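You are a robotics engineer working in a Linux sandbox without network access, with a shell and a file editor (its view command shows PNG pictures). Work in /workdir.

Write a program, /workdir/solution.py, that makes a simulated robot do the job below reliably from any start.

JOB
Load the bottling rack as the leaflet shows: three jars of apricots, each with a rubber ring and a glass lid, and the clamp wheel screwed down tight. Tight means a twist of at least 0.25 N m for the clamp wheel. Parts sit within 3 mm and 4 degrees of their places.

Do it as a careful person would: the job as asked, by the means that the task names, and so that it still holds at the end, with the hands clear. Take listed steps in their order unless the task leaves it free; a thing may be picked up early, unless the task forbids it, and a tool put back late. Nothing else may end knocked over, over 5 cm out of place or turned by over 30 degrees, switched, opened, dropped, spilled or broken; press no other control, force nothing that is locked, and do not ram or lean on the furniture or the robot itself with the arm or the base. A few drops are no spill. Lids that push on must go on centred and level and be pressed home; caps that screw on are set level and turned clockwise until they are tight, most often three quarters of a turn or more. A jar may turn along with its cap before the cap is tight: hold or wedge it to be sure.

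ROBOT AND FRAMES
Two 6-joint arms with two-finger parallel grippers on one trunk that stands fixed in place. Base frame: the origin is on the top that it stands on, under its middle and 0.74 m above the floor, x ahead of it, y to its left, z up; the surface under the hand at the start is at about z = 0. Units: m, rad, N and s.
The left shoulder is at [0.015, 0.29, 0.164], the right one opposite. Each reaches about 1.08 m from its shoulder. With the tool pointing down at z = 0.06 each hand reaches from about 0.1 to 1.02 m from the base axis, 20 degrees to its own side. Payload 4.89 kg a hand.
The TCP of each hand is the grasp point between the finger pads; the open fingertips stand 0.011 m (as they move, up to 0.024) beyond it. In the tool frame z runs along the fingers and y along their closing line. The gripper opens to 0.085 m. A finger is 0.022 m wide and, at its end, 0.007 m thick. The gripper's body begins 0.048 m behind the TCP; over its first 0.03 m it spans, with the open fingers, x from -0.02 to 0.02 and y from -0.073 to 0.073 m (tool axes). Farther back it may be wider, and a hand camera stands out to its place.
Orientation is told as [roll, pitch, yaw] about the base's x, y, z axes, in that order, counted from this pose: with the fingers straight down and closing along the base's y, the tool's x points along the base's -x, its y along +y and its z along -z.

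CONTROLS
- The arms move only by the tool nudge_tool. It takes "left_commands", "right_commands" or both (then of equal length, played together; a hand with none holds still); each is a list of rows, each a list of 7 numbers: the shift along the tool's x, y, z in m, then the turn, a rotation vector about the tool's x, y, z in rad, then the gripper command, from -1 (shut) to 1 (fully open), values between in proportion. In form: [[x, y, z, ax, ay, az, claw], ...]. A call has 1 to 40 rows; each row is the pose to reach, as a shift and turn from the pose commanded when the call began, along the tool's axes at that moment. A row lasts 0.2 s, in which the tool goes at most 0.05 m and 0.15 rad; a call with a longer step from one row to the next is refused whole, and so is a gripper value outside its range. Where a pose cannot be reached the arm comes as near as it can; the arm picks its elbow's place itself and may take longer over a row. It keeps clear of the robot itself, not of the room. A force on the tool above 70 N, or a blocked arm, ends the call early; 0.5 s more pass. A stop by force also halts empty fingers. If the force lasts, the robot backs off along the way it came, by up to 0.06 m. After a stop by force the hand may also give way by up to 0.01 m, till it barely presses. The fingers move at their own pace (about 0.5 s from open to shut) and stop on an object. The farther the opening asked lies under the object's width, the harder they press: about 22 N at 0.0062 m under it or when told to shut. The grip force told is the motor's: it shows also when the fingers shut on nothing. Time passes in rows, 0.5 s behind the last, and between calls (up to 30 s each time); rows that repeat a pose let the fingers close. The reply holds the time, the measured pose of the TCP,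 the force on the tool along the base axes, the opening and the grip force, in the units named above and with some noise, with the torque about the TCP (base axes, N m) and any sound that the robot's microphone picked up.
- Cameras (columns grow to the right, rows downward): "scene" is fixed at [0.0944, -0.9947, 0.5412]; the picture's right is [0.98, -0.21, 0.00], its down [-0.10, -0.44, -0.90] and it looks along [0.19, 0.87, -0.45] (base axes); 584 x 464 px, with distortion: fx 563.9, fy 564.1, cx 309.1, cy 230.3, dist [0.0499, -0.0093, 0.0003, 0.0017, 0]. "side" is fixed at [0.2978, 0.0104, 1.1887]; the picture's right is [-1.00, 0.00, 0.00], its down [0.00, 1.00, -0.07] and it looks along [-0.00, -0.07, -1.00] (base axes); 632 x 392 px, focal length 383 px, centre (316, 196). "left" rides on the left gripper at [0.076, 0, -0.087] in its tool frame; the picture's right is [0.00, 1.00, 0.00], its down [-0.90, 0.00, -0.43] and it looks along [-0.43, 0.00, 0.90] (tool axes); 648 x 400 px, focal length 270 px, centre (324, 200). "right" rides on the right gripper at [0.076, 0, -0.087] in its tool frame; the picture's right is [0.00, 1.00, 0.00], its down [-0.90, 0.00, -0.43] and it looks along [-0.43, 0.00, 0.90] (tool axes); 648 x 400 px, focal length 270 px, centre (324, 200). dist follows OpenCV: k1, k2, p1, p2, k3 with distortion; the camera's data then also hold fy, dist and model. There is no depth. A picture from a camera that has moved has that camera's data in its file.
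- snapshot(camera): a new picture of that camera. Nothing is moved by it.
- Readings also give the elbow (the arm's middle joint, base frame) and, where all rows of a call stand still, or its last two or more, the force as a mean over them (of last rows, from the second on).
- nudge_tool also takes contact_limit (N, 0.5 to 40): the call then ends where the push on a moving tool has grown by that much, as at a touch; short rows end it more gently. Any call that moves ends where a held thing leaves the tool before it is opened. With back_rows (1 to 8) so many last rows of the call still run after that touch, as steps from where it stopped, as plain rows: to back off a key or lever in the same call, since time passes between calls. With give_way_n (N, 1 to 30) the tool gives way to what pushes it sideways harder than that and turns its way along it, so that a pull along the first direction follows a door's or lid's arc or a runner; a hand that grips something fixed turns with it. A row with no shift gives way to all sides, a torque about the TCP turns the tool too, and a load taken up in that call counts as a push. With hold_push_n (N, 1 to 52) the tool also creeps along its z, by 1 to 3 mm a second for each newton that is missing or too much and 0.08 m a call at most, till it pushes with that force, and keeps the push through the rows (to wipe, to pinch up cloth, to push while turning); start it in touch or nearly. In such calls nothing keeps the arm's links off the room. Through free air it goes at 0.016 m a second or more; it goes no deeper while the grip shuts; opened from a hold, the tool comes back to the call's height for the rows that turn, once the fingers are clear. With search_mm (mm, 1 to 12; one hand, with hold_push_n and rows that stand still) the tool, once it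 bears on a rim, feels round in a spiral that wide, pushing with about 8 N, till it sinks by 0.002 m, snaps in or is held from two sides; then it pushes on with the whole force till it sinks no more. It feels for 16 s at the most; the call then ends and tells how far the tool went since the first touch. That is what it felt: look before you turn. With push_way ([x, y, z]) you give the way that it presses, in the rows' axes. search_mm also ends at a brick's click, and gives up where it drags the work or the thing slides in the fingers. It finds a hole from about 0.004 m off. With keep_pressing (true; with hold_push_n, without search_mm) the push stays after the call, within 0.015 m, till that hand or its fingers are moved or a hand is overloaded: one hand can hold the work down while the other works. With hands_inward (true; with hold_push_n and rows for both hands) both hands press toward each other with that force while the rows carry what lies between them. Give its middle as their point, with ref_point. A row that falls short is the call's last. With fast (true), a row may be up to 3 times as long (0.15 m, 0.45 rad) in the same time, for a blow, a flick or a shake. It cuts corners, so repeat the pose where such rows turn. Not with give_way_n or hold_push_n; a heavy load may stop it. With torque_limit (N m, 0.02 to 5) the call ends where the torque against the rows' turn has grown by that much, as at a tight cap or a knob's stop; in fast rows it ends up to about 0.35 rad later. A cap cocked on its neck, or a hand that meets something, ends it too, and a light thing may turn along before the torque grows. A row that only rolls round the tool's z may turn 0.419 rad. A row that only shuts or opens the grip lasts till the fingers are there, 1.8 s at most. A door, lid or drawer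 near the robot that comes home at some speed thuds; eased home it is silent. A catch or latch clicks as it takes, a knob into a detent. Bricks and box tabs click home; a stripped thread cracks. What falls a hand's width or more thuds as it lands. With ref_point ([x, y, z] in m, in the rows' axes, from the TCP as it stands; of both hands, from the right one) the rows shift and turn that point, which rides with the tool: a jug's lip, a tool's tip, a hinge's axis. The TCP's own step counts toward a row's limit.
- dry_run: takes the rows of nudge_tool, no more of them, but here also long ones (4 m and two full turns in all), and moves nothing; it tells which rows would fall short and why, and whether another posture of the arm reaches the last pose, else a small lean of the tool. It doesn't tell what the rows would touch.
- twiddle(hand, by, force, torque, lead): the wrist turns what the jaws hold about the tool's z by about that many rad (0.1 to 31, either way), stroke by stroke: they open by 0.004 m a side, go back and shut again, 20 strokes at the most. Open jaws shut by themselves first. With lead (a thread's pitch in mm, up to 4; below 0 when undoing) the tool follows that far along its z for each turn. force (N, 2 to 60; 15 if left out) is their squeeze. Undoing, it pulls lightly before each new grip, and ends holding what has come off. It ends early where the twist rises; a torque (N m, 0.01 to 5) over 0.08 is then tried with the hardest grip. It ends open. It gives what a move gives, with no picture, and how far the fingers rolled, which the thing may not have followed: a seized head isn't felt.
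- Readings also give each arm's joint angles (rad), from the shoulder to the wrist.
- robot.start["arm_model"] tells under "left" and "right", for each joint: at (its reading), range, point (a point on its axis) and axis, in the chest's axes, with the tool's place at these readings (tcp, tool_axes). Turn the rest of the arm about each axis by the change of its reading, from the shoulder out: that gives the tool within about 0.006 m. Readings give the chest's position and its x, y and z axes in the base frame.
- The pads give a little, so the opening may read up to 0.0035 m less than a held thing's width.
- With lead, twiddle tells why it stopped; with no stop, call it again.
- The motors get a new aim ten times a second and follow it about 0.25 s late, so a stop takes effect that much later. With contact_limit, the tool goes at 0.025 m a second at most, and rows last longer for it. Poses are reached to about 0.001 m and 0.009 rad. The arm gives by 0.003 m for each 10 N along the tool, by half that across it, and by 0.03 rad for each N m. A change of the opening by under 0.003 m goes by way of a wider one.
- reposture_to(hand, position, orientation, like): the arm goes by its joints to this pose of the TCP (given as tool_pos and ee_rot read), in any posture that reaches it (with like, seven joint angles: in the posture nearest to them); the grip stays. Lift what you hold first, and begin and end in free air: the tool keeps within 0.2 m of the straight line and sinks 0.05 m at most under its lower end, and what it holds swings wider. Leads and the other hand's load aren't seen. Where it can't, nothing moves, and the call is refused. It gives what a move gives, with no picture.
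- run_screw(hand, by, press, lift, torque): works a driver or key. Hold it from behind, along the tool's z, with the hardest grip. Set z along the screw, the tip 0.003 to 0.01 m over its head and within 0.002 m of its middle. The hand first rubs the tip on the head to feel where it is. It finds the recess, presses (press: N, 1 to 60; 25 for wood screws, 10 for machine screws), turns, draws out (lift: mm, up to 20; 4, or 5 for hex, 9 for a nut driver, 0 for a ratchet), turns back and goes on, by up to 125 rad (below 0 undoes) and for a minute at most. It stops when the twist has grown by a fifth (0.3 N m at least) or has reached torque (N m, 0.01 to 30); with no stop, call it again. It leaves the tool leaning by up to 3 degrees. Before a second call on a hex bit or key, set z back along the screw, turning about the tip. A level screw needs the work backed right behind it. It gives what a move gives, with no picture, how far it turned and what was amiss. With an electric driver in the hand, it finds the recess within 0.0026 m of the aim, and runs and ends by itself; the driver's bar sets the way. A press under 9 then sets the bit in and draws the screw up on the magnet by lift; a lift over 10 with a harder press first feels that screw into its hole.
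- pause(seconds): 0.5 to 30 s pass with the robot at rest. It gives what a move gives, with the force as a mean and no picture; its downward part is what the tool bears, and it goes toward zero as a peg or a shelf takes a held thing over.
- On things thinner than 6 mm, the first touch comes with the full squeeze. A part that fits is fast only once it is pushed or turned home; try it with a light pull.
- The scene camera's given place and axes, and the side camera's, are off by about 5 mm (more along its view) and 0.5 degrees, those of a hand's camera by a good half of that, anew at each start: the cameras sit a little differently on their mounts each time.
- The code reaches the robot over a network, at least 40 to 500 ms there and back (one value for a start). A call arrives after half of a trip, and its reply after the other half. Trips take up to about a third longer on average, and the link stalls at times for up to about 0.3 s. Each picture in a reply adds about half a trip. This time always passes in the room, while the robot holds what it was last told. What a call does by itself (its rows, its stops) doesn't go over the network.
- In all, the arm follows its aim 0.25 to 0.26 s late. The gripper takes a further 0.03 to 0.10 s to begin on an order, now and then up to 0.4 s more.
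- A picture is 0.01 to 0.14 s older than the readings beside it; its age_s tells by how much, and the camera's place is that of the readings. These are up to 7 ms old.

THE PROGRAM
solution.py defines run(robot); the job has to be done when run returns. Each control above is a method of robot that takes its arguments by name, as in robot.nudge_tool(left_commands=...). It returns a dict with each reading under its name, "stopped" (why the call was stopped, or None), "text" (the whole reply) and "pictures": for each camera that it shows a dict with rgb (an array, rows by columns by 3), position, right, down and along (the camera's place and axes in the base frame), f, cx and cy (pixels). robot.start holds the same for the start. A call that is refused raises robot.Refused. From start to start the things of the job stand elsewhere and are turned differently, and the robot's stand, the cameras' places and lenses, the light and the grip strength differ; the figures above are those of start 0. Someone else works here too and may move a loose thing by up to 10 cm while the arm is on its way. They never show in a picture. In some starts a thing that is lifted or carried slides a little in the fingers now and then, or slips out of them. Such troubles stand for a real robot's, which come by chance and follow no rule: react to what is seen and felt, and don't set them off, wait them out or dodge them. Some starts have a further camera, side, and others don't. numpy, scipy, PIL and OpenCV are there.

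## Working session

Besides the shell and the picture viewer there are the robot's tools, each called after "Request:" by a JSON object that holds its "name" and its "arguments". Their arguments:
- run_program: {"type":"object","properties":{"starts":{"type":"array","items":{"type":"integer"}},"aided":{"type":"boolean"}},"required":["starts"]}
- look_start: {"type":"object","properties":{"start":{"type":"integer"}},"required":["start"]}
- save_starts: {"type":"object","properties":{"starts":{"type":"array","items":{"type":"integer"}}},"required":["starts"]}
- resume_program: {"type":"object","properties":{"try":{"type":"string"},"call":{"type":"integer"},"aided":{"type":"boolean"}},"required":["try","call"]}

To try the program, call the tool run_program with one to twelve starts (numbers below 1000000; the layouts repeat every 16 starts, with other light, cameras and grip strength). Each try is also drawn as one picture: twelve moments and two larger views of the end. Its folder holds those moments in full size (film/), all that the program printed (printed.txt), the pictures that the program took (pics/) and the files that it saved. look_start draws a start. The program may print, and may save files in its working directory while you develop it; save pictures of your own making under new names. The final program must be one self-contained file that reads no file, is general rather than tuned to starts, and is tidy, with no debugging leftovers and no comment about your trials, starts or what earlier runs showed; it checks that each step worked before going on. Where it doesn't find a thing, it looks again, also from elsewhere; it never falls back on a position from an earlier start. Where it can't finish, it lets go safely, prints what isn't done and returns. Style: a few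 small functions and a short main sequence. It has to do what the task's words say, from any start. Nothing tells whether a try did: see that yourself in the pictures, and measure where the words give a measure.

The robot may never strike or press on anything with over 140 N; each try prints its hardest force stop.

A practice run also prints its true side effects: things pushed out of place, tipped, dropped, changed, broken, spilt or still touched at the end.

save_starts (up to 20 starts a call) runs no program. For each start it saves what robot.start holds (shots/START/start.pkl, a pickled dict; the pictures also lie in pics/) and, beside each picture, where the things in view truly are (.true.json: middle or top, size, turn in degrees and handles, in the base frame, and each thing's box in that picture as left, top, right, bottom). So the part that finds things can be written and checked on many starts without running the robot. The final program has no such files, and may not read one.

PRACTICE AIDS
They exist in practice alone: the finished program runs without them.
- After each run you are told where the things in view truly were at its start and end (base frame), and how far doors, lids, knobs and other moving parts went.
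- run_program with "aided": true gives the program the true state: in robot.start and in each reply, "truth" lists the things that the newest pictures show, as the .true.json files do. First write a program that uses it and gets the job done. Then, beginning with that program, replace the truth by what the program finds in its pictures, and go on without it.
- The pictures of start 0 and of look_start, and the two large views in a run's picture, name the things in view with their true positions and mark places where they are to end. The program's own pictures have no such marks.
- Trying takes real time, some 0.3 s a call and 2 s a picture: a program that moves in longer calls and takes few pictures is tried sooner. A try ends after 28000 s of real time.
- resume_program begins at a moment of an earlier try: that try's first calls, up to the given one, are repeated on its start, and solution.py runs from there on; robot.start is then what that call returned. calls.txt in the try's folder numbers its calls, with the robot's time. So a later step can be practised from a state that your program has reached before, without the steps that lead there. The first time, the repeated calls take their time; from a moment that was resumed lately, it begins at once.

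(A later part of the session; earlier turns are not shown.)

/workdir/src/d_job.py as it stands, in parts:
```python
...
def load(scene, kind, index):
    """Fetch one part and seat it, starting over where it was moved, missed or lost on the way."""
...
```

Request:
{"name": "run_program", "arguments": {"starts": [100,101,102,103,104,105,106,107,108,109,110,111]}}

```text
start 100: the program ran to its end; ended at 876 s after 379 calls; force stops 0; side effects: none; picture: runs/026_start100/film.png
truly, at the start (base frame, m): iron jar stand middle [0.216, 0.086, 0.05], turned -74.0 degrees; jar of apricots middle [0.348, -0.183, 0.034], turned -96.0 degrees; rubber ring middle [0.221, -0.176, 0.019], turned -91.0 degrees; glass lid middle [0.126, -0.249, 0.007], turned 101.0 degrees; jar of apricots middle [0.128, 0.278, 0.034], turned 119.0 degrees; rubber ring middle [0.219, -0.261, 0.019], turned -91.0 degrees; glass lid middle [0.377, 0.023, 0.007], turned 6.0 degrees; jar of apricots middle [0.263, 0.346, 0.034], turned 126.0 degrees; rubber ring middle [0.218, -0.346, 0.019], turned -91.0 degrees; glass lid middle [0.348, -0.466, 0.007], turned 35.0 degrees; clamp wheel middle [0.522, 0.26, 0.018], turned 55.0 degrees; leaflet middle [0.572, -0.063, 0.133], turned -97.0 degrees
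truly, at the end (base frame, m): iron jar stand middle [0.216, 0.085, 0.05], turned -74.0 degrees; jar of apricots middle [0.266, 0.099, 0.04], turned -45.0 degrees; rubber ring middle [0.267, 0.099, 0.067], turned -120.0 degrees; glass lid middle [0.178, 0.12, 0.076], turned 102.0 degrees; jar of apricots middle [0.179, 0.12, 0.04], turned 165.0 degrees; rubber ring middle [0.178, 0.12, 0.067], turned -58.0 degrees; glass lid middle [0.265, 0.099, 0.076], turned 37.0 degrees; jar of apricots middle [0.203, 0.035, 0.04], turned -23.0 degrees; rubber ring middle [0.203, 0.034, 0.067], turned -119.0 degrees; glass lid middle [0.204, 0.035, 0.076], turned -24.0 degrees; clamp wheel middle [0.216, 0.085, 0.101], turned 31.0 degrees
The rack is loaded, and the wheel is tight at 0.43 N m.

start 101: the program ran to its end; ended at 796 s after 404 calls; force stops 0; side effects: none; picture: runs/026_start101/film.png
truly, at the start (base frame, m): iron jar stand middle [0.305, 0.0, 0.05], turned -90.0 degrees; jar of apricots middle [0.187, 0.299, 0.034], turned -69.0 degrees; rubber ring middle [0.352, -0.206, 0.019], turned -68.0 degrees; glass lid middle [0.437, 0.051, 0.007], turned -89.0 degrees; jar of apricots middle [0.141, -0.002, 0.034], turned -83.0 degrees; rubber ring middle [0.384, -0.285, 0.019], turned -68.0 degrees; glass lid middle [0.205, -0.135, 0.007], turned 2.0 degrees; jar of apricots middle [0.475, 0.234, 0.034], turned 15.0 degrees; rubber ring middle [0.416, -0.364, 0.019], turned -68.0 degrees; glass lid middle [0.094, -0.232, 0.007], turned 58.0 degrees; clamp wheel middle [0.326, 0.227, 0.018], turned -95.0 degrees; leaflet middle [0.644, 0.014, 0.133], turned -90.0 degrees; ring rest middle [0.384, -0.285, 0.009], turned -68.0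 degrees
truly, at the end (base frame, m): iron jar stand middle [0.303, 0.002, 0.05], turned -90.0 degrees; jar of apricots middle [0.355, 0.001, 0.04], turned -119.0 degrees; rubber ring middle [0.277, -0.042, 0.067], turned -135.0 degrees; glass lid middle [0.278, 0.046, 0.076], turned 31.0 degrees; jar of apricots middle [0.277, -0.043, 0.04], turned -5.0 degrees; rubber ring middle [0.278, 0.046, 0.067], turned 77.0 degrees; glass lid middle [0.355, 0.0, 0.076], turned -29.0 degrees; jar of apricots middle [0.277, 0.046, 0.04], turned 75.0 degrees; rubber ring middle [0.355, 0.001, 0.067], turned -24.0 degrees; glass lid middle [0.277, -0.043, 0.076], turned 30.0 degrees; clamp wheel middle [0.303, 0.002, 0.101], turned -152.0 degrees; leaflet middle [0.644, 0.014, 0.133], turned -90.0 degrees; ring rest middle [0.384, -0.285, 0.009], turned -68.0 degrees
The rack is loaded, and the wheel is tight at 0.56 N m.

start 102: the program ran to its end; ended at 763 s after 361 calls; force stops 0; side effects: none; picture: runs/026_start102/film.png
truly, at the start (base frame, m): iron jar stand middle [0.279, -0.01, 0.05], turned -24.0 degrees; jar of apricots middle [0.342, 0.379, 0.034], turned 32.0 degrees; rubber ring middle [0.206, -0.199, 0.019], turned -71.0 degrees; glass lid middle [0.404, -0.185, 0.007], turned -5.0 degrees; jar of apricots middle [0.129, 0.173, 0.034], turned -149.0 degrees; rubber ring middle [0.234, -0.279, 0.019], turned -71.0 degrees; glass lid middle [0.359, -0.296, 0.007], turned -168.0 degrees; jar of apricots middle [0.157, 0.27, 0.034], turned 7.0 degrees; rubber ring middle [0.263, -0.359, 0.019], turned -71.0 degrees; glass lid middle [0.518, -0.281, 0.007], turned 4.0 degrees; clamp wheel middle [0.388, 0.2, 0.018], turned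 86.0 degrees; leaflet middle [0.623, 0.056, 0.133], turned -81.0 degrees
truly, at the end (base frame, m): iron jar stand middle [0.278, -0.009, 0.05], turned -24.0 degrees; jar of apricots middle [0.227, -0.015, 0.04], turned 144.0 degrees; rubber ring middle [0.309, -0.051, 0.067], turned -67.0 degrees; glass lid middle [0.309, -0.051, 0.076], turned -14.0 degrees; jar of apricots middle [0.309, -0.05, 0.04], turned 111.0 degrees; rubber ring middle [0.301, 0.038, 0.067], turned 52.0 degrees; glass lid middle [0.3, 0.038, 0.076], turned -56.0 degrees; jar of apricots middle [0.301, 0.038, 0.04], turned -16.0 degrees; rubber ring middle [0.226, -0.015, 0.067], turned -159.0 degrees; glass lid middle [0.227, -0.014, 0.076], turned -110.0 degrees; clamp wheel middle [0.278, -0.009, 0.101], turned 30.0 degrees; leaflet middle [0.623, 0.056, 0.133], turned -81.0 degrees; ring rest middle [0.234, -0.279, 0.009], turned -71.0 degrees
The rack is loaded, and the wheel is tight at 0.45 N m.

start 103: the program ran to its end; ended at 766 s after 379 calls; force stops 0; side effects: none; picture: runs/026_start103/film.png
truly, at the start (base frame, m): iron jar stand middle [0.291, -0.034, 0.05], turned -87.0 degrees; jar of apricots middle [0.255, 0.155, 0.034], turned 64.0 degrees; rubber ring middle [0.261, -0.215, 0.019], turned -86.0 degrees; glass lid middle [0.457, -0.036, 0.007], turned 24.0 degrees; jar of apricots middle [0.386, 0.351, 0.034], turned -90.0 degrees; rubber ring middle [0.268, -0.3, 0.019], turned -86.0 degrees; glass lid middle [0.459, -0.225, 0.007], turned 175.0 degrees; jar of apricots middle [0.237, 0.237, 0.034], turned 92.0 degrees; rubber ring middle [0.274, -0.385, 0.019], turned -86.0 degrees; glass lid middle [0.178, -0.427,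 0.007], turned -84.0 degrees; clamp wheel middle [0.437, 0.174, 0.018], turned 171.0 degrees; leaflet middle [0.647, 0.051, 0.133], turned -94.0 degrees; ring rest middle [0.268, -0.3, 0.009], turned -86.0 degrees
truly, at the end (base frame, m): iron jar stand middle [0.29, -0.032, 0.05], turned -87.0 degrees; jar of apricots middle [0.342, -0.03, 0.04], turned 22.0 degrees; rubber ring middle [0.343, -0.029, 0.067], turned -122.0 degrees; glass lid middle [0.343, -0.029, 0.076], turned 38.0 degrees; jar of apricots middle [0.267, -0.078, 0.04], turned 121.0 degrees; rubber ring middle [0.263, 0.012, 0.067], turned -59.0 degrees; glass lid middle [0.263, 0.012, 0.076], turned 178.0 degrees; jar of apricots middle [0.263, 0.012, 0.04], turned 139.0 degrees; rubber ring middle [0.267, -0.078, 0.067], turned -89.0 degrees; glass lid middle [0.268, -0.077, 0.076], turned -169.0 degrees; clamp wheel middle [0.29, -0.032, 0.101], turned 125.0 degrees; ring rest middle [0.268, -0.3, 0.009], turned -86.0 degrees; leaflet middle [0.647, 0.051, 0.133], turned -94.0 degrees
The rack is loaded, and the wheel is tight at 0.46 N m.

start 104: the program ran to its end; ended at 802 s after 383 calls; force stops 0; side effects: none; picture: runs/026_start104/film.png
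truly, at the start (base frame, m): iron jar stand middle [0.302, 0.041, 0.05], turned -91.0 degrees; jar of apricots middle [0.446, -0.055, 0.034], turned -103.0 degrees; rubber ring middle [0.314, -0.119, 0.019], turned -102.0 degrees; glass lid middle [0.303, -0.426, 0.007], turned -127.0 degrees; jar of apricots middle [0.15, 0.098, 0.034], turned -84.0 degrees; rubber ring middle [0.297, -0.202, 0.019], turned -102.0 degrees; glass lid middle [0.464, -0.201, 0.007], turned -80.0 degrees; jar of apricots middle [0.412, 0.429, 0.034], turned -117.0 degrees; rubber ring middle [0.28, -0.285, 0.019], turned -102.0 degrees; glass lid middle [0.061, -0.239, 0.007], turned -94.0 degrees; clamp wheel middle [0.357, 0.272, 0.018], turned 136.0 degrees; leaflet middle [0.626, 0.155, 0.133], turned -97.0 degrees; ring rest middle [0.297, -0.202, 0.009], turned -102.0 degrees
truly, at the end (base frame, m): iron jar stand middle [0.301, 0.04, 0.05], turned -91.0 degrees; jar of apricots middle [0.353, 0.038, 0.04], turned -106.0 degrees; rubber ring middle [0.353, 0.038, 0.067], turned -53.0 degrees; glass lid middle [0.274, -0.006, 0.076], turned 170.0 degrees; jar of apricots middle [0.277, 0.085, 0.04], turned -56.0 degrees; rubber ring middle [0.274, -0.006, 0.067], turned -130.0 degrees; glass lid middle [0.278, 0.085, 0.076], turned 68.0 degrees; jar of apricots middle [0.274, -0.005, 0.04], turned 115.0 degrees; rubber ring middle [0.277, 0.085, 0.067], turned 84.0 degrees; glass lid middle [0.353, 0.039, 0.076], turned -35.0 degrees; clamp wheel middle [0.301, 0.04, 0.101], turned 98.0 degrees; ring rest middle [0.297, -0.202, 0.009], turned -102.0 degrees; leaflet middle [0.626, 0.155, 0.133], turned -97.0 degrees
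The rack is loaded, and the wheel is tight at 0.51 N m.

start 105: the program ran to its end; ended at 803 s after 390 calls; force stops 0; side effects: none; picture: runs/026_start105/film.png
truly, at the start (base frame, m): iron jar stand middle [0.275, -0.018, 0.05], turned -91.0 degrees; jar of apricots middle [0.15, 0.184, 0.034], turned 81.0 degrees; rubber ring middle [0.224, -0.177, 0.019], turned -101.0 degrees; glass lid middle [0.282, -0.479, 0.007], turned 9.0 degrees; jar of apricots middle [0.399, 0.394, 0.034], turned 90.0 degrees; rubber ring middle [0.208, -0.261, 0.019], turned -101.0 degrees; glass lid middle [0.33, -0.346, 0.007], turned -60.0 degrees; jar of apricots middle [0.264, 0.379, 0.034], turned 83.0 degrees; rubber ring middle [0.192, -0.344, 0.019], turned -101.0 degrees; glass lid middle [0.421, -0.204, 0.007], turned -130.0 degrees; clamp wheel middle [0.339, 0.223, 0.018], turned 105.0 degrees; leaflet middle [0.577, 0.081, 0.133], turned -95.0 degrees; ring rest middle [0.208, -0.261, 0.009], turned -101.0 degrees
truly, at the end (base frame, m): iron jar stand middle [0.273, -0.019, 0.05], turned -91.0 degrees; jar of apricots middle [0.249, 0.026, 0.04], turned 110.0 degrees; rubber ring middle [0.324, -0.019, 0.067], turned -129.0 degrees; glass lid middle [0.246, -0.062, 0.076], turned -37.0 degrees; jar of apricots middle [0.324, -0.019, 0.04], turned 44.0 degrees; rubber ring middle [0.25, 0.025, 0.067], turned -80.0 degrees; glass lid middle [0.25, 0.025, 0.076], turned -46.0 degrees; jar of apricots middle [0.247, -0.063, 0.04], turned 66.0 degrees; rubber ring middle [0.246, -0.062, 0.067], turned -76.0 degrees; glass lid middle [0.324, -0.02, 0.076], turned -101.0 degrees; clamp wheel middle [0.273, -0.019, 0.101],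 turned 59.0 degrees; leaflet middle [0.577, 0.081, 0.133], turned -95.0 degrees; ring rest middle [0.208, -0.261, 0.009], turned -101.0 degrees
The rack is loaded, and the wheel is tight at 0.66 N m.

start 106: the program ran to its end; ended at 790 s after 399 calls; force stops 0; side effects: none; picture: runs/026_start106/film.png
truly, at the start (base frame, m): iron jar stand middle [0.354, 0.018, 0.05], turned 109.0 degrees; jar of apricots middle [0.116, 0.19, 0.034], turned -146.0 degrees; rubber ring middle [0.261, -0.196, 0.019], turned -76.0 degrees; glass lid middle [0.411, -0.211, 0.007], turned 7.0 degrees; jar of apricots middle [0.263, 0.248, 0.034], turned 77.0 degrees; rubber ring middle [0.281, -0.279, 0.019], turned -76.0 degrees; glass lid middle [0.103, -0.26, 0.007], turned -38.0 degrees; jar of apricots middle [0.194, 0.379, 0.034], turned -27.0 degrees; rubber ring middle [0.301, -0.362, 0.019], turned -76.0 degrees; glass lid middle [0.498, -0.34, 0.007], turned 137.0 degrees; clamp wheel middle [0.47, 0.304, 0.018], turned -166.0 degrees; leaflet middle [0.621, -0.011, 0.133], turned -84.0 degrees
truly, at the end (base frame, m): iron jar stand middle [0.28, -0.047, 0.05], turned 108.0 degrees; jar of apricots middle [0.32, -0.08, 0.04], turned 129.0 degrees; rubber ring middle [0.319, -0.08, 0.067], turned 169.0 degrees; glass lid middle [0.291, 0.003, 0.076], turned 116.0 degrees; jar of apricots middle [0.29, 0.004, 0.04], turned 80.0 degrees; rubber ring middle [0.29, 0.004, 0.067], turned 43.0 degrees; glass lid middle [0.319, -0.08, 0.076], turned -5.0 degrees; jar of apricots middle [0.229, -0.063, 0.04], turned -38.0 degrees; rubber ring middle [0.228, -0.063, 0.067], turned -162.0 degrees; glass lid middle [0.229, -0.063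, 0.076], turned 35.0 degrees; clamp wheel middle [0.28, -0.047, 0.101], turned 132.0 degrees; ring rest middle [0.281, -0.279, 0.009], turned -76.0 degrees; leaflet middle [0.621, -0.011, 0.133], turned -84.0 degrees
The rack is loaded, and the wheel is tight at 0.54 N m.

start 107: the program ran to its end; ended at 929 s after 376 calls; force stops 0; side effects: none; picture: runs/026_start107/film.png
truly, at the start (base frame, m): iron jar stand middle [0.383, 0.055, 0.05], turned -80.0 degrees; jar of apricots middle [0.167, 0.004, 0.034], turned 80.0 degrees; rubber ring middle [0.183, -0.113, 0.019], turned -101.0 degrees; glass lid middle [0.455, -0.149, 0.007], turned 132.0 degrees; jar of apricots middle [0.277, 0.295, 0.034], turned -114.0 degrees; rubber ring middle [0.167, -0.196, 0.019], turned -101.0 degrees; glass lid middle [0.286, -0.261, 0.007], turned -84.0 degrees; jar of apricots middle [0.394, 0.396, 0.034], turned -21.0 degrees; rubber ring middle [0.151, -0.28, 0.019], turned -101.0 degrees; glass lid middle [0.514, -0.322, 0.007], turned 48.0 degrees; clamp wheel middle [0.178, 0.14, 0.018], turned 180.0 degrees; leaflet middle [0.631, 0.019, 0.133], turned -95.0 degrees
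truly, at the end (base frame, m): iron jar stand middle [0.381, 0.057, 0.05], turned -80.0 degrees; jar of apricots middle [0.348, 0.097, 0.04], turned -109.0 degrees; rubber ring middle [0.433, 0.066, 0.067], turned -143.0 degrees; glass lid middle [0.433, 0.065, 0.076], turned 172.0 degrees; jar of apricots middle [0.363, 0.009, 0.04], turned 93.0 degrees; rubber ring middle [0.348, 0.096, 0.067], turned 67.0 degrees; glass lid middle [0.348, 0.096, 0.076], turned 92.0 degrees; jar of apricots middle [0.433, 0.066, 0.04], turned -57.0 degrees; rubber ring middle [0.363, 0.009, 0.067], turned -127.0 degrees; glass lid middle [0.363, 0.009, 0.076], turned -2.0 degrees; clamp wheel middle [0.381, 0.057, 0.101], turned -177.0 degrees; leaflet middle [0.631, 0.019, 0.133], turned -95.0 degrees
The rack is loaded, and the wheel is tight at 0.43 N m.

start 108: the program ran to its end; ended at 814 s after 379 calls; force stops 0; side effects: none; picture: runs/026_start108/film.png
truly, at the start (base frame, m): iron jar stand middle [0.261, -0.032, 0.05], turned 85.0 degrees; jar of apricots middle [0.448, -0.06, 0.034], turned 22.0 degrees; rubber ring middle [0.261, -0.197, 0.019], turned -94.0 degrees; glass lid middle [0.11, -0.176, 0.007], turned -145.0 degrees; jar of apricots middle [0.15, 0.179, 0.034], turned -132.0 degrees; rubber ring middle [0.255, -0.282, 0.019], turned -94.0 degrees; glass lid middle [0.415, -0.359, 0.007], turned -11.0 degrees; jar of apricots middle [0.151, 0.325, 0.034], turned -30.0 degrees; rubber ring middle [0.25, -0.367, 0.019], turned -94.0 degrees; glass lid middle [0.387, -0.442, 0.007], turned 4.0 degrees; clamp wheel middle [0.387, 0.212, 0.018], turned -107.0 degrees; leaflet middle [0.613, -0.105, 0.133], turned -94.0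 degrees
truly, at the end (base frame, m): iron jar stand middle [0.26, -0.032, 0.05], turned 85.0 degrees; jar of apricots middle [0.289, 0.01, 0.04], turned 32.0 degrees; rubber ring middle [0.29, 0.01, 0.067], turned -102.0 degrees; glass lid middle [0.29, 0.01, 0.076], turned -35.0 degrees; jar of apricots middle [0.208, -0.027, 0.04], turned -48.0 degrees; rubber ring middle [0.208, -0.026, 0.067], turned 141.0 degrees; glass lid middle [0.209, -0.026, 0.076], turned -122.0 degrees; jar of apricots middle [0.281, -0.079, 0.04], turned -78.0 degrees; rubber ring middle [0.282, -0.079, 0.067], turned -68.0 degrees; glass lid middle [0.282, -0.079, 0.076], turned -17.0 degrees; clamp wheel middle [0.26, -0.032, 0.101], turned -133.0 degrees; ring rest middle [0.255, -0.282, 0.009], turned -94.0 degrees; leaflet middle [0.613, -0.105, 0.133], turned -94.0 degrees
The rack is loaded, and the wheel is tight at 0.47 N m.

start 109: the program ran to its end; ended at 859 s after 387 calls; force stops 0; side effects: none; picture: runs/026_start109/film.png
truly, at the start (base frame, m): iron jar stand middle [0.324, 0.082, 0.05], turned -97.0 degrees; jar of apricots middle [0.482, 0.457, 0.034], turned -134.0 degrees; rubber ring middle [0.237, -0.077, 0.019], turned -90.0 degrees; glass lid middle [0.147, 0.072, 0.007], turned 125.0 degrees; jar of apricots middle [0.177, 0.238, 0.034], turned 94.0 degrees; rubber ring middle [0.237, -0.162, 0.019], turned -90.0 degrees; glass lid middle [0.414, -0.374, 0.007], turned -100.0 degrees; jar of apricots middle [0.23, 0.418, 0.034], turned -95.0 degrees; rubber ring middle [0.236, -0.247, 0.019], turned -90.0 degrees; glass lid middle [0.36, -0.218, 0.007], turned -60.0 degrees; clamp wheel middle [0.353, 0.271, 0.018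], turned 76.0 degrees; leaflet middle [0.549, 0.168, 0.133], turned -90.0 degrees
truly, at the end (base frame, m): iron jar stand middle [0.323, 0.084, 0.05], turned -97.0 degrees; jar of apricots middle [0.303, 0.132, 0.04], turned -50.0 degrees; rubber ring middle [0.374, 0.078, 0.067], turned -132.0 degrees; glass lid middle [0.374, 0.078, 0.076], turned 163.0 degrees; jar of apricots middle [0.375, 0.078, 0.04], turned 43.0 degrees; rubber ring middle [0.304, 0.132, 0.067], turned -56.0 degrees; glass lid middle [0.291, 0.044, 0.076], turned -152.0 degrees; jar of apricots middle [0.292, 0.043, 0.04], turned -101.0 degrees; rubber ring middle [0.291, 0.044, 0.067], turned -130.0 degrees; glass lid middle [0.303, 0.132, 0.076], turned 98.0 degrees; clamp wheel middle [0.323, 0.084, 0.101], turned 48.0 degrees; leaflet middle [0.549, 0.168, 0.133], turned -90.0 degrees; ring rest middle [0.237, -0.162, 0.009], turned -90.0 degrees
The rack is loaded, and the wheel is tight at 0.58 N m.

start 110: the program ran to its end; ended at 922 s after 422 calls; force stops 0; side effects: none; picture: runs/026_start110/film.png
truly, at the start (base frame, m): iron jar stand middle [0.264, -0.018, 0.05], turned 5.0 degrees; jar of apricots middle [0.208, 0.22, 0.034], turned 139.0 degrees; rubber ring middle [0.234, -0.216, 0.019], turned -113.0 degrees; glass lid middle [0.43, -0.118, 0.007], turned 42.0 degrees; jar of apricots middle [0.301, 0.336, 0.034], turned 129.0 degrees; rubber ring middle [0.201, -0.295, 0.019], turned -113.0 degrees; glass lid middle [0.434, 0.117, 0.007], turned 39.0 degrees; jar of apricots middle [0.095, 0.295, 0.034], turned 173.0 degrees; rubber ring middle [0.168, -0.373, 0.019], turned -113.0 degrees; glass lid middle [0.347, -0.428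, 0.007], turned -32.0 degrees; clamp wheel middle [0.49, 0.253, 0.018], turned -174.0 degrees; leaflet middle [0.635, -0.109, 0.133], turned -88.0 degrees
truly, at the end (base frame, m): iron jar stand middle [0.264, -0.019, 0.05], turned 5.0 degrees; jar of apricots middle [0.312, -0.041, 0.04], turned 85.0 degrees; rubber ring middle [0.312, -0.042, 0.067], turned -82.0 degrees; glass lid middle [0.261, 0.032, 0.076], turned -163.0 degrees; jar of apricots middle [0.261, 0.032, 0.04], turned 149.0 degrees; rubber ring middle [0.261, 0.032, 0.067], turned 40.0 degrees; glass lid middle [0.311, -0.041, 0.076], turned 28.0 degrees; jar of apricots middle [0.221, -0.05, 0.04], turned 146.0 degrees; rubber ring middle [0.221, -0.05, 0.067], turned 107.0 degrees; glass lid middle [0.221, -0.05, 0.076], turned 49.0 degrees; clamp wheel middle [0.264, -0.019, 0.101], turned 141.0 degrees; ring rest middle [0.201, -0.295, 0.009], turned -113.0 degrees
The rack is loaded, and the wheel is tight at 0.45 N m.

start 111: the program ran to its end; ended at 1017 s after 481 calls; force stops 0; side effects: none; picture: runs/026_start111/film.png
truly, at the start (base frame, m): iron jar stand middle [0.252, -0.076, 0.05], turned 139.0 degrees; jar of apricots middle [0.206, 0.141, 0.034], turned 125.0 degrees; rubber ring middle [0.296, -0.332, 0.019], turned -85.0 degrees; glass lid middle [0.111, -0.304, 0.007], turned -175.0 degrees; jar of apricots middle [0.095, 0.146, 0.034], turned -27.0 degrees; rubber ring middle [0.303, -0.417, 0.019], turned -85.0 degrees; glass lid middle [0.51, -0.415, 0.007], turned 136.0 degrees; jar of apricots middle [0.146, 0.32, 0.034], turned -173.0 degrees; rubber ring middle [0.31, -0.501, 0.019], turned -85.0 degrees; glass lid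 middle [0.42, -0.275, 0.007], turned 11.0 degrees; clamp wheel middle [0.356, 0.151, 0.018], turned 115.0 degrees; leaflet middle [0.609, -0.026, 0.133], turned -94.0 degrees
truly, at the end (base frame, m): iron jar stand middle [0.252, -0.075, 0.05], turned 139.0 degrees; jar of apricots middle [0.235, -0.025, 0.04], turned -96.0 degrees; rubber ring middle [0.302, -0.085, 0.067], turned -41.0 degrees; glass lid middle [0.217, -0.114, 0.076], turned 24.0 degrees; jar of apricots middle [0.302, -0.086, 0.04], turned -12.0 degrees; rubber ring middle [0.235, -0.025, 0.067], turned 79.0 degrees; glass lid middle [0.235, -0.025, 0.076], turned -110.0 degrees; jar of apricots middle [0.217, -0.115, 0.04], turned 58.0 degrees; rubber ring middle [0.217, -0.115, 0.067], turned -131.0 degrees; glass lid middle [0.303, -0.086, 0.076], turned 16.0 degrees; clamp wheel middle [0.252, -0.075, 0.101], turned 73.0 degrees; leaflet middle [0.609, -0.026, 0.133], turned -94.0 degrees
The rack is loaded, and the wheel is tight at 0.59 N m.
```

```bash
cd /workdir && md5sum solution.py dev/final_a.py && ls runs/026_start106 runs/026_start106/film | tr '\n' ' ' && ls runs/026_start106/pics | head -30 | tr '\n' ' '; echo; for d in runs/026_*; do echo "$(basename $d) snapshots $(grep -c snapshot $d/calls.txt) twiddles $(grep -c twiddle $d/calls.txt)"; done; head -12 runs/026_start106/calls.txt
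```

```text
862773e32d133503040ab7ac337985b8  solution.py
862773e32d133503040ab7ac337985b8  dev/final_a.py
runs/026_start106: calls.txt film film.png pics printed.txt solution.py  runs/026_start106/film: 00_0s.png 01_38s.png 02_61s.png 03_101s.png 04_145s.png 05_181s.png 06_258s.png 07_325s.png 08_445s.png 09_626s.png 10_701s.png 11_790s.png 000_left.json 000_left.png 000_right.json 000_right.png 000_scene.json 000_scene.png 000_side.json 000_side.png 009_left.json 009_left.png 012_left.json 012_left.png 016_left.json 016_left.png 020_left.json 020_left.png 024_left.json 024_left.png 028_left.json 028_left.png 032_left.json 032_left.png 036_left.json 036_left.png 040_left.json 040_left.png 044_left.json 044_left.png 054_right.json 054_right.png 
026_start100 snapshots 43 twiddles 9
026_start101 snapshots 50 twiddles 9
026_start102 snapshots 41 twiddles 9
026_start103 snapshots 45 twiddles 9
026_start104 snapshots 41 twiddles 9
026_start105 snapshots 47 twiddles 9
026_start106 snapshots 47 twiddles 9
026_start107 snapshots 43 twiddles 9
026_start108 snapshots 43 twiddles 9
026_start109 snapshots 44 twiddles 9
026_start110 snapshots 46 twiddles 9
026_start111 snapshots 51 twiddles 9
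1 1.0 s nudge_tool
2 2.0 s nudge_tool
3 6.8 s nudge_tool
4 11.0 s nudge_tool
5 11.1 s dry_run
6 13.7 s nudge_tool
7 13.8 s snapshot
8 14.9 s dry_run
9 17.7 s nudge_tool
10 17.8 s snapshot
11 18.9 s dry_run
12 22.1 s nudge_tool
```

View /workdir/runs/026_start106/film.png

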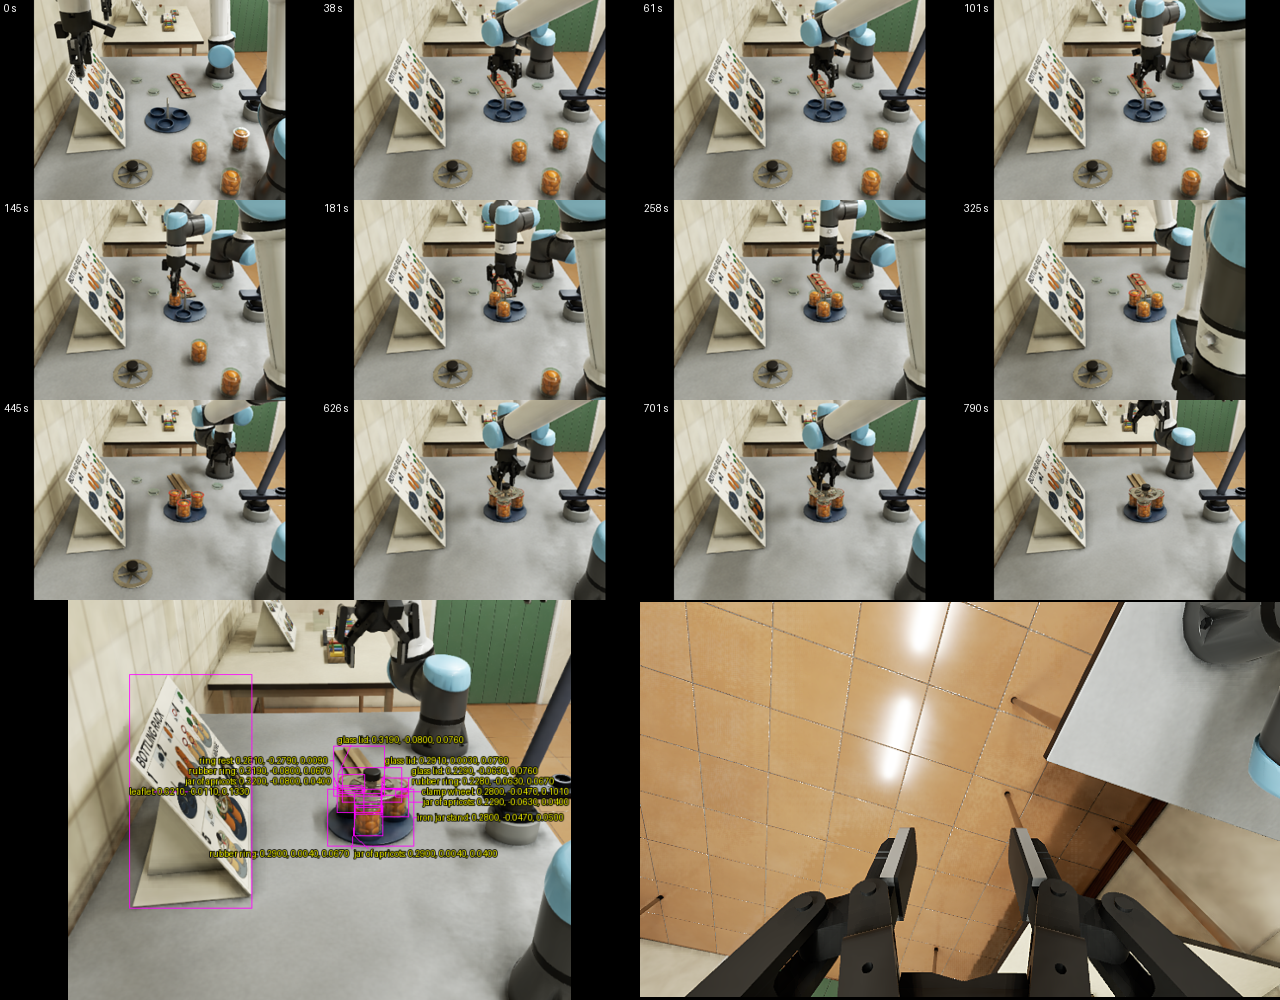

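```bash
cd /workdir && cat > dev/seq.py <<'EOF'
# sequence of the program's own pictures in a clean run: TCP height and place, from each picture's camera data
import sys,glob,json,os,numpy as np
for d in sorted(glob.glob(f'/workdir/runs/{sys.argv[1]}*')):
    out=[]
    for f in sorted(glob.glob(d+'/pics/*.json')):
        n=os.path.basename(f)[:-5]
        if n.startswith('000') or not n.endswith(('left','right')): continue
        j=json.load(open(f)); R=np.transpose([j['right'],j['down'],j['along']])
        M=np.transpose([[0,1,0],[-.9,0,-.43],[-.43,0,.9]]); T=R@np.linalg.inv(M)
        p=np.array(j['position'])-T@[.076,0,-.087]
        out.append((n,p))
    if len(sys.argv)>2:
        for n,p in out[:int(sys.argv[2])]: print(n,np.round(p,3))
    else:
        lows=[i for i,(n,p) in enumerate(out) if p[2]<.07]
        print(os.path.basename(d),'grips',len(lows),'| high looks after first grip:',[n for n,p in out[lows[0]:] if p[2]>.22])
EOF
python dev/seq.py 026_start106 10; python dev/seq.py 026
```

```text
009_left [0.452 0.098 0.339]
012_left [0.26  0.081 0.339]
016_left [ 0.442 -0.051  0.239]
020_left [0.346 0.    0.14 ]
024_left [ 0.244 -0.028  0.15 ]
028_left [ 0.29  -0.038  0.14 ]
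032_left [ 0.343 -0.135  0.242]
036_left [ 0.262 -0.067  0.141]
040_left [ 0.251 -0.02   0.15 ]
044_left [ 0.293 -0.041  0.139]
026_start100 grips 10 | high looks after first grip: []
026_start101 grips 12 | high looks after first grip: ['139_right', '143_right', '169_right']
026_start102 grips 10 | high looks after first grip: []
026_start103 grips 11 | high looks after first grip: ['243_left']
026_start104 grips 10 | high looks after first grip: []
026_start105 grips 11 | high looks after first grip: []
026_start106 grips 10 | high looks after first grip: []
026_start107 grips 10 | high looks after first grip: []
026_start108 grips 10 | high looks after first grip: []
026_start109 grips 11 | high looks after first grip: []
026_start110 grips 10 | high looks after first grip: []
026_start111 grips 13 | high looks after first grip: ['368_right', '478_left']
```

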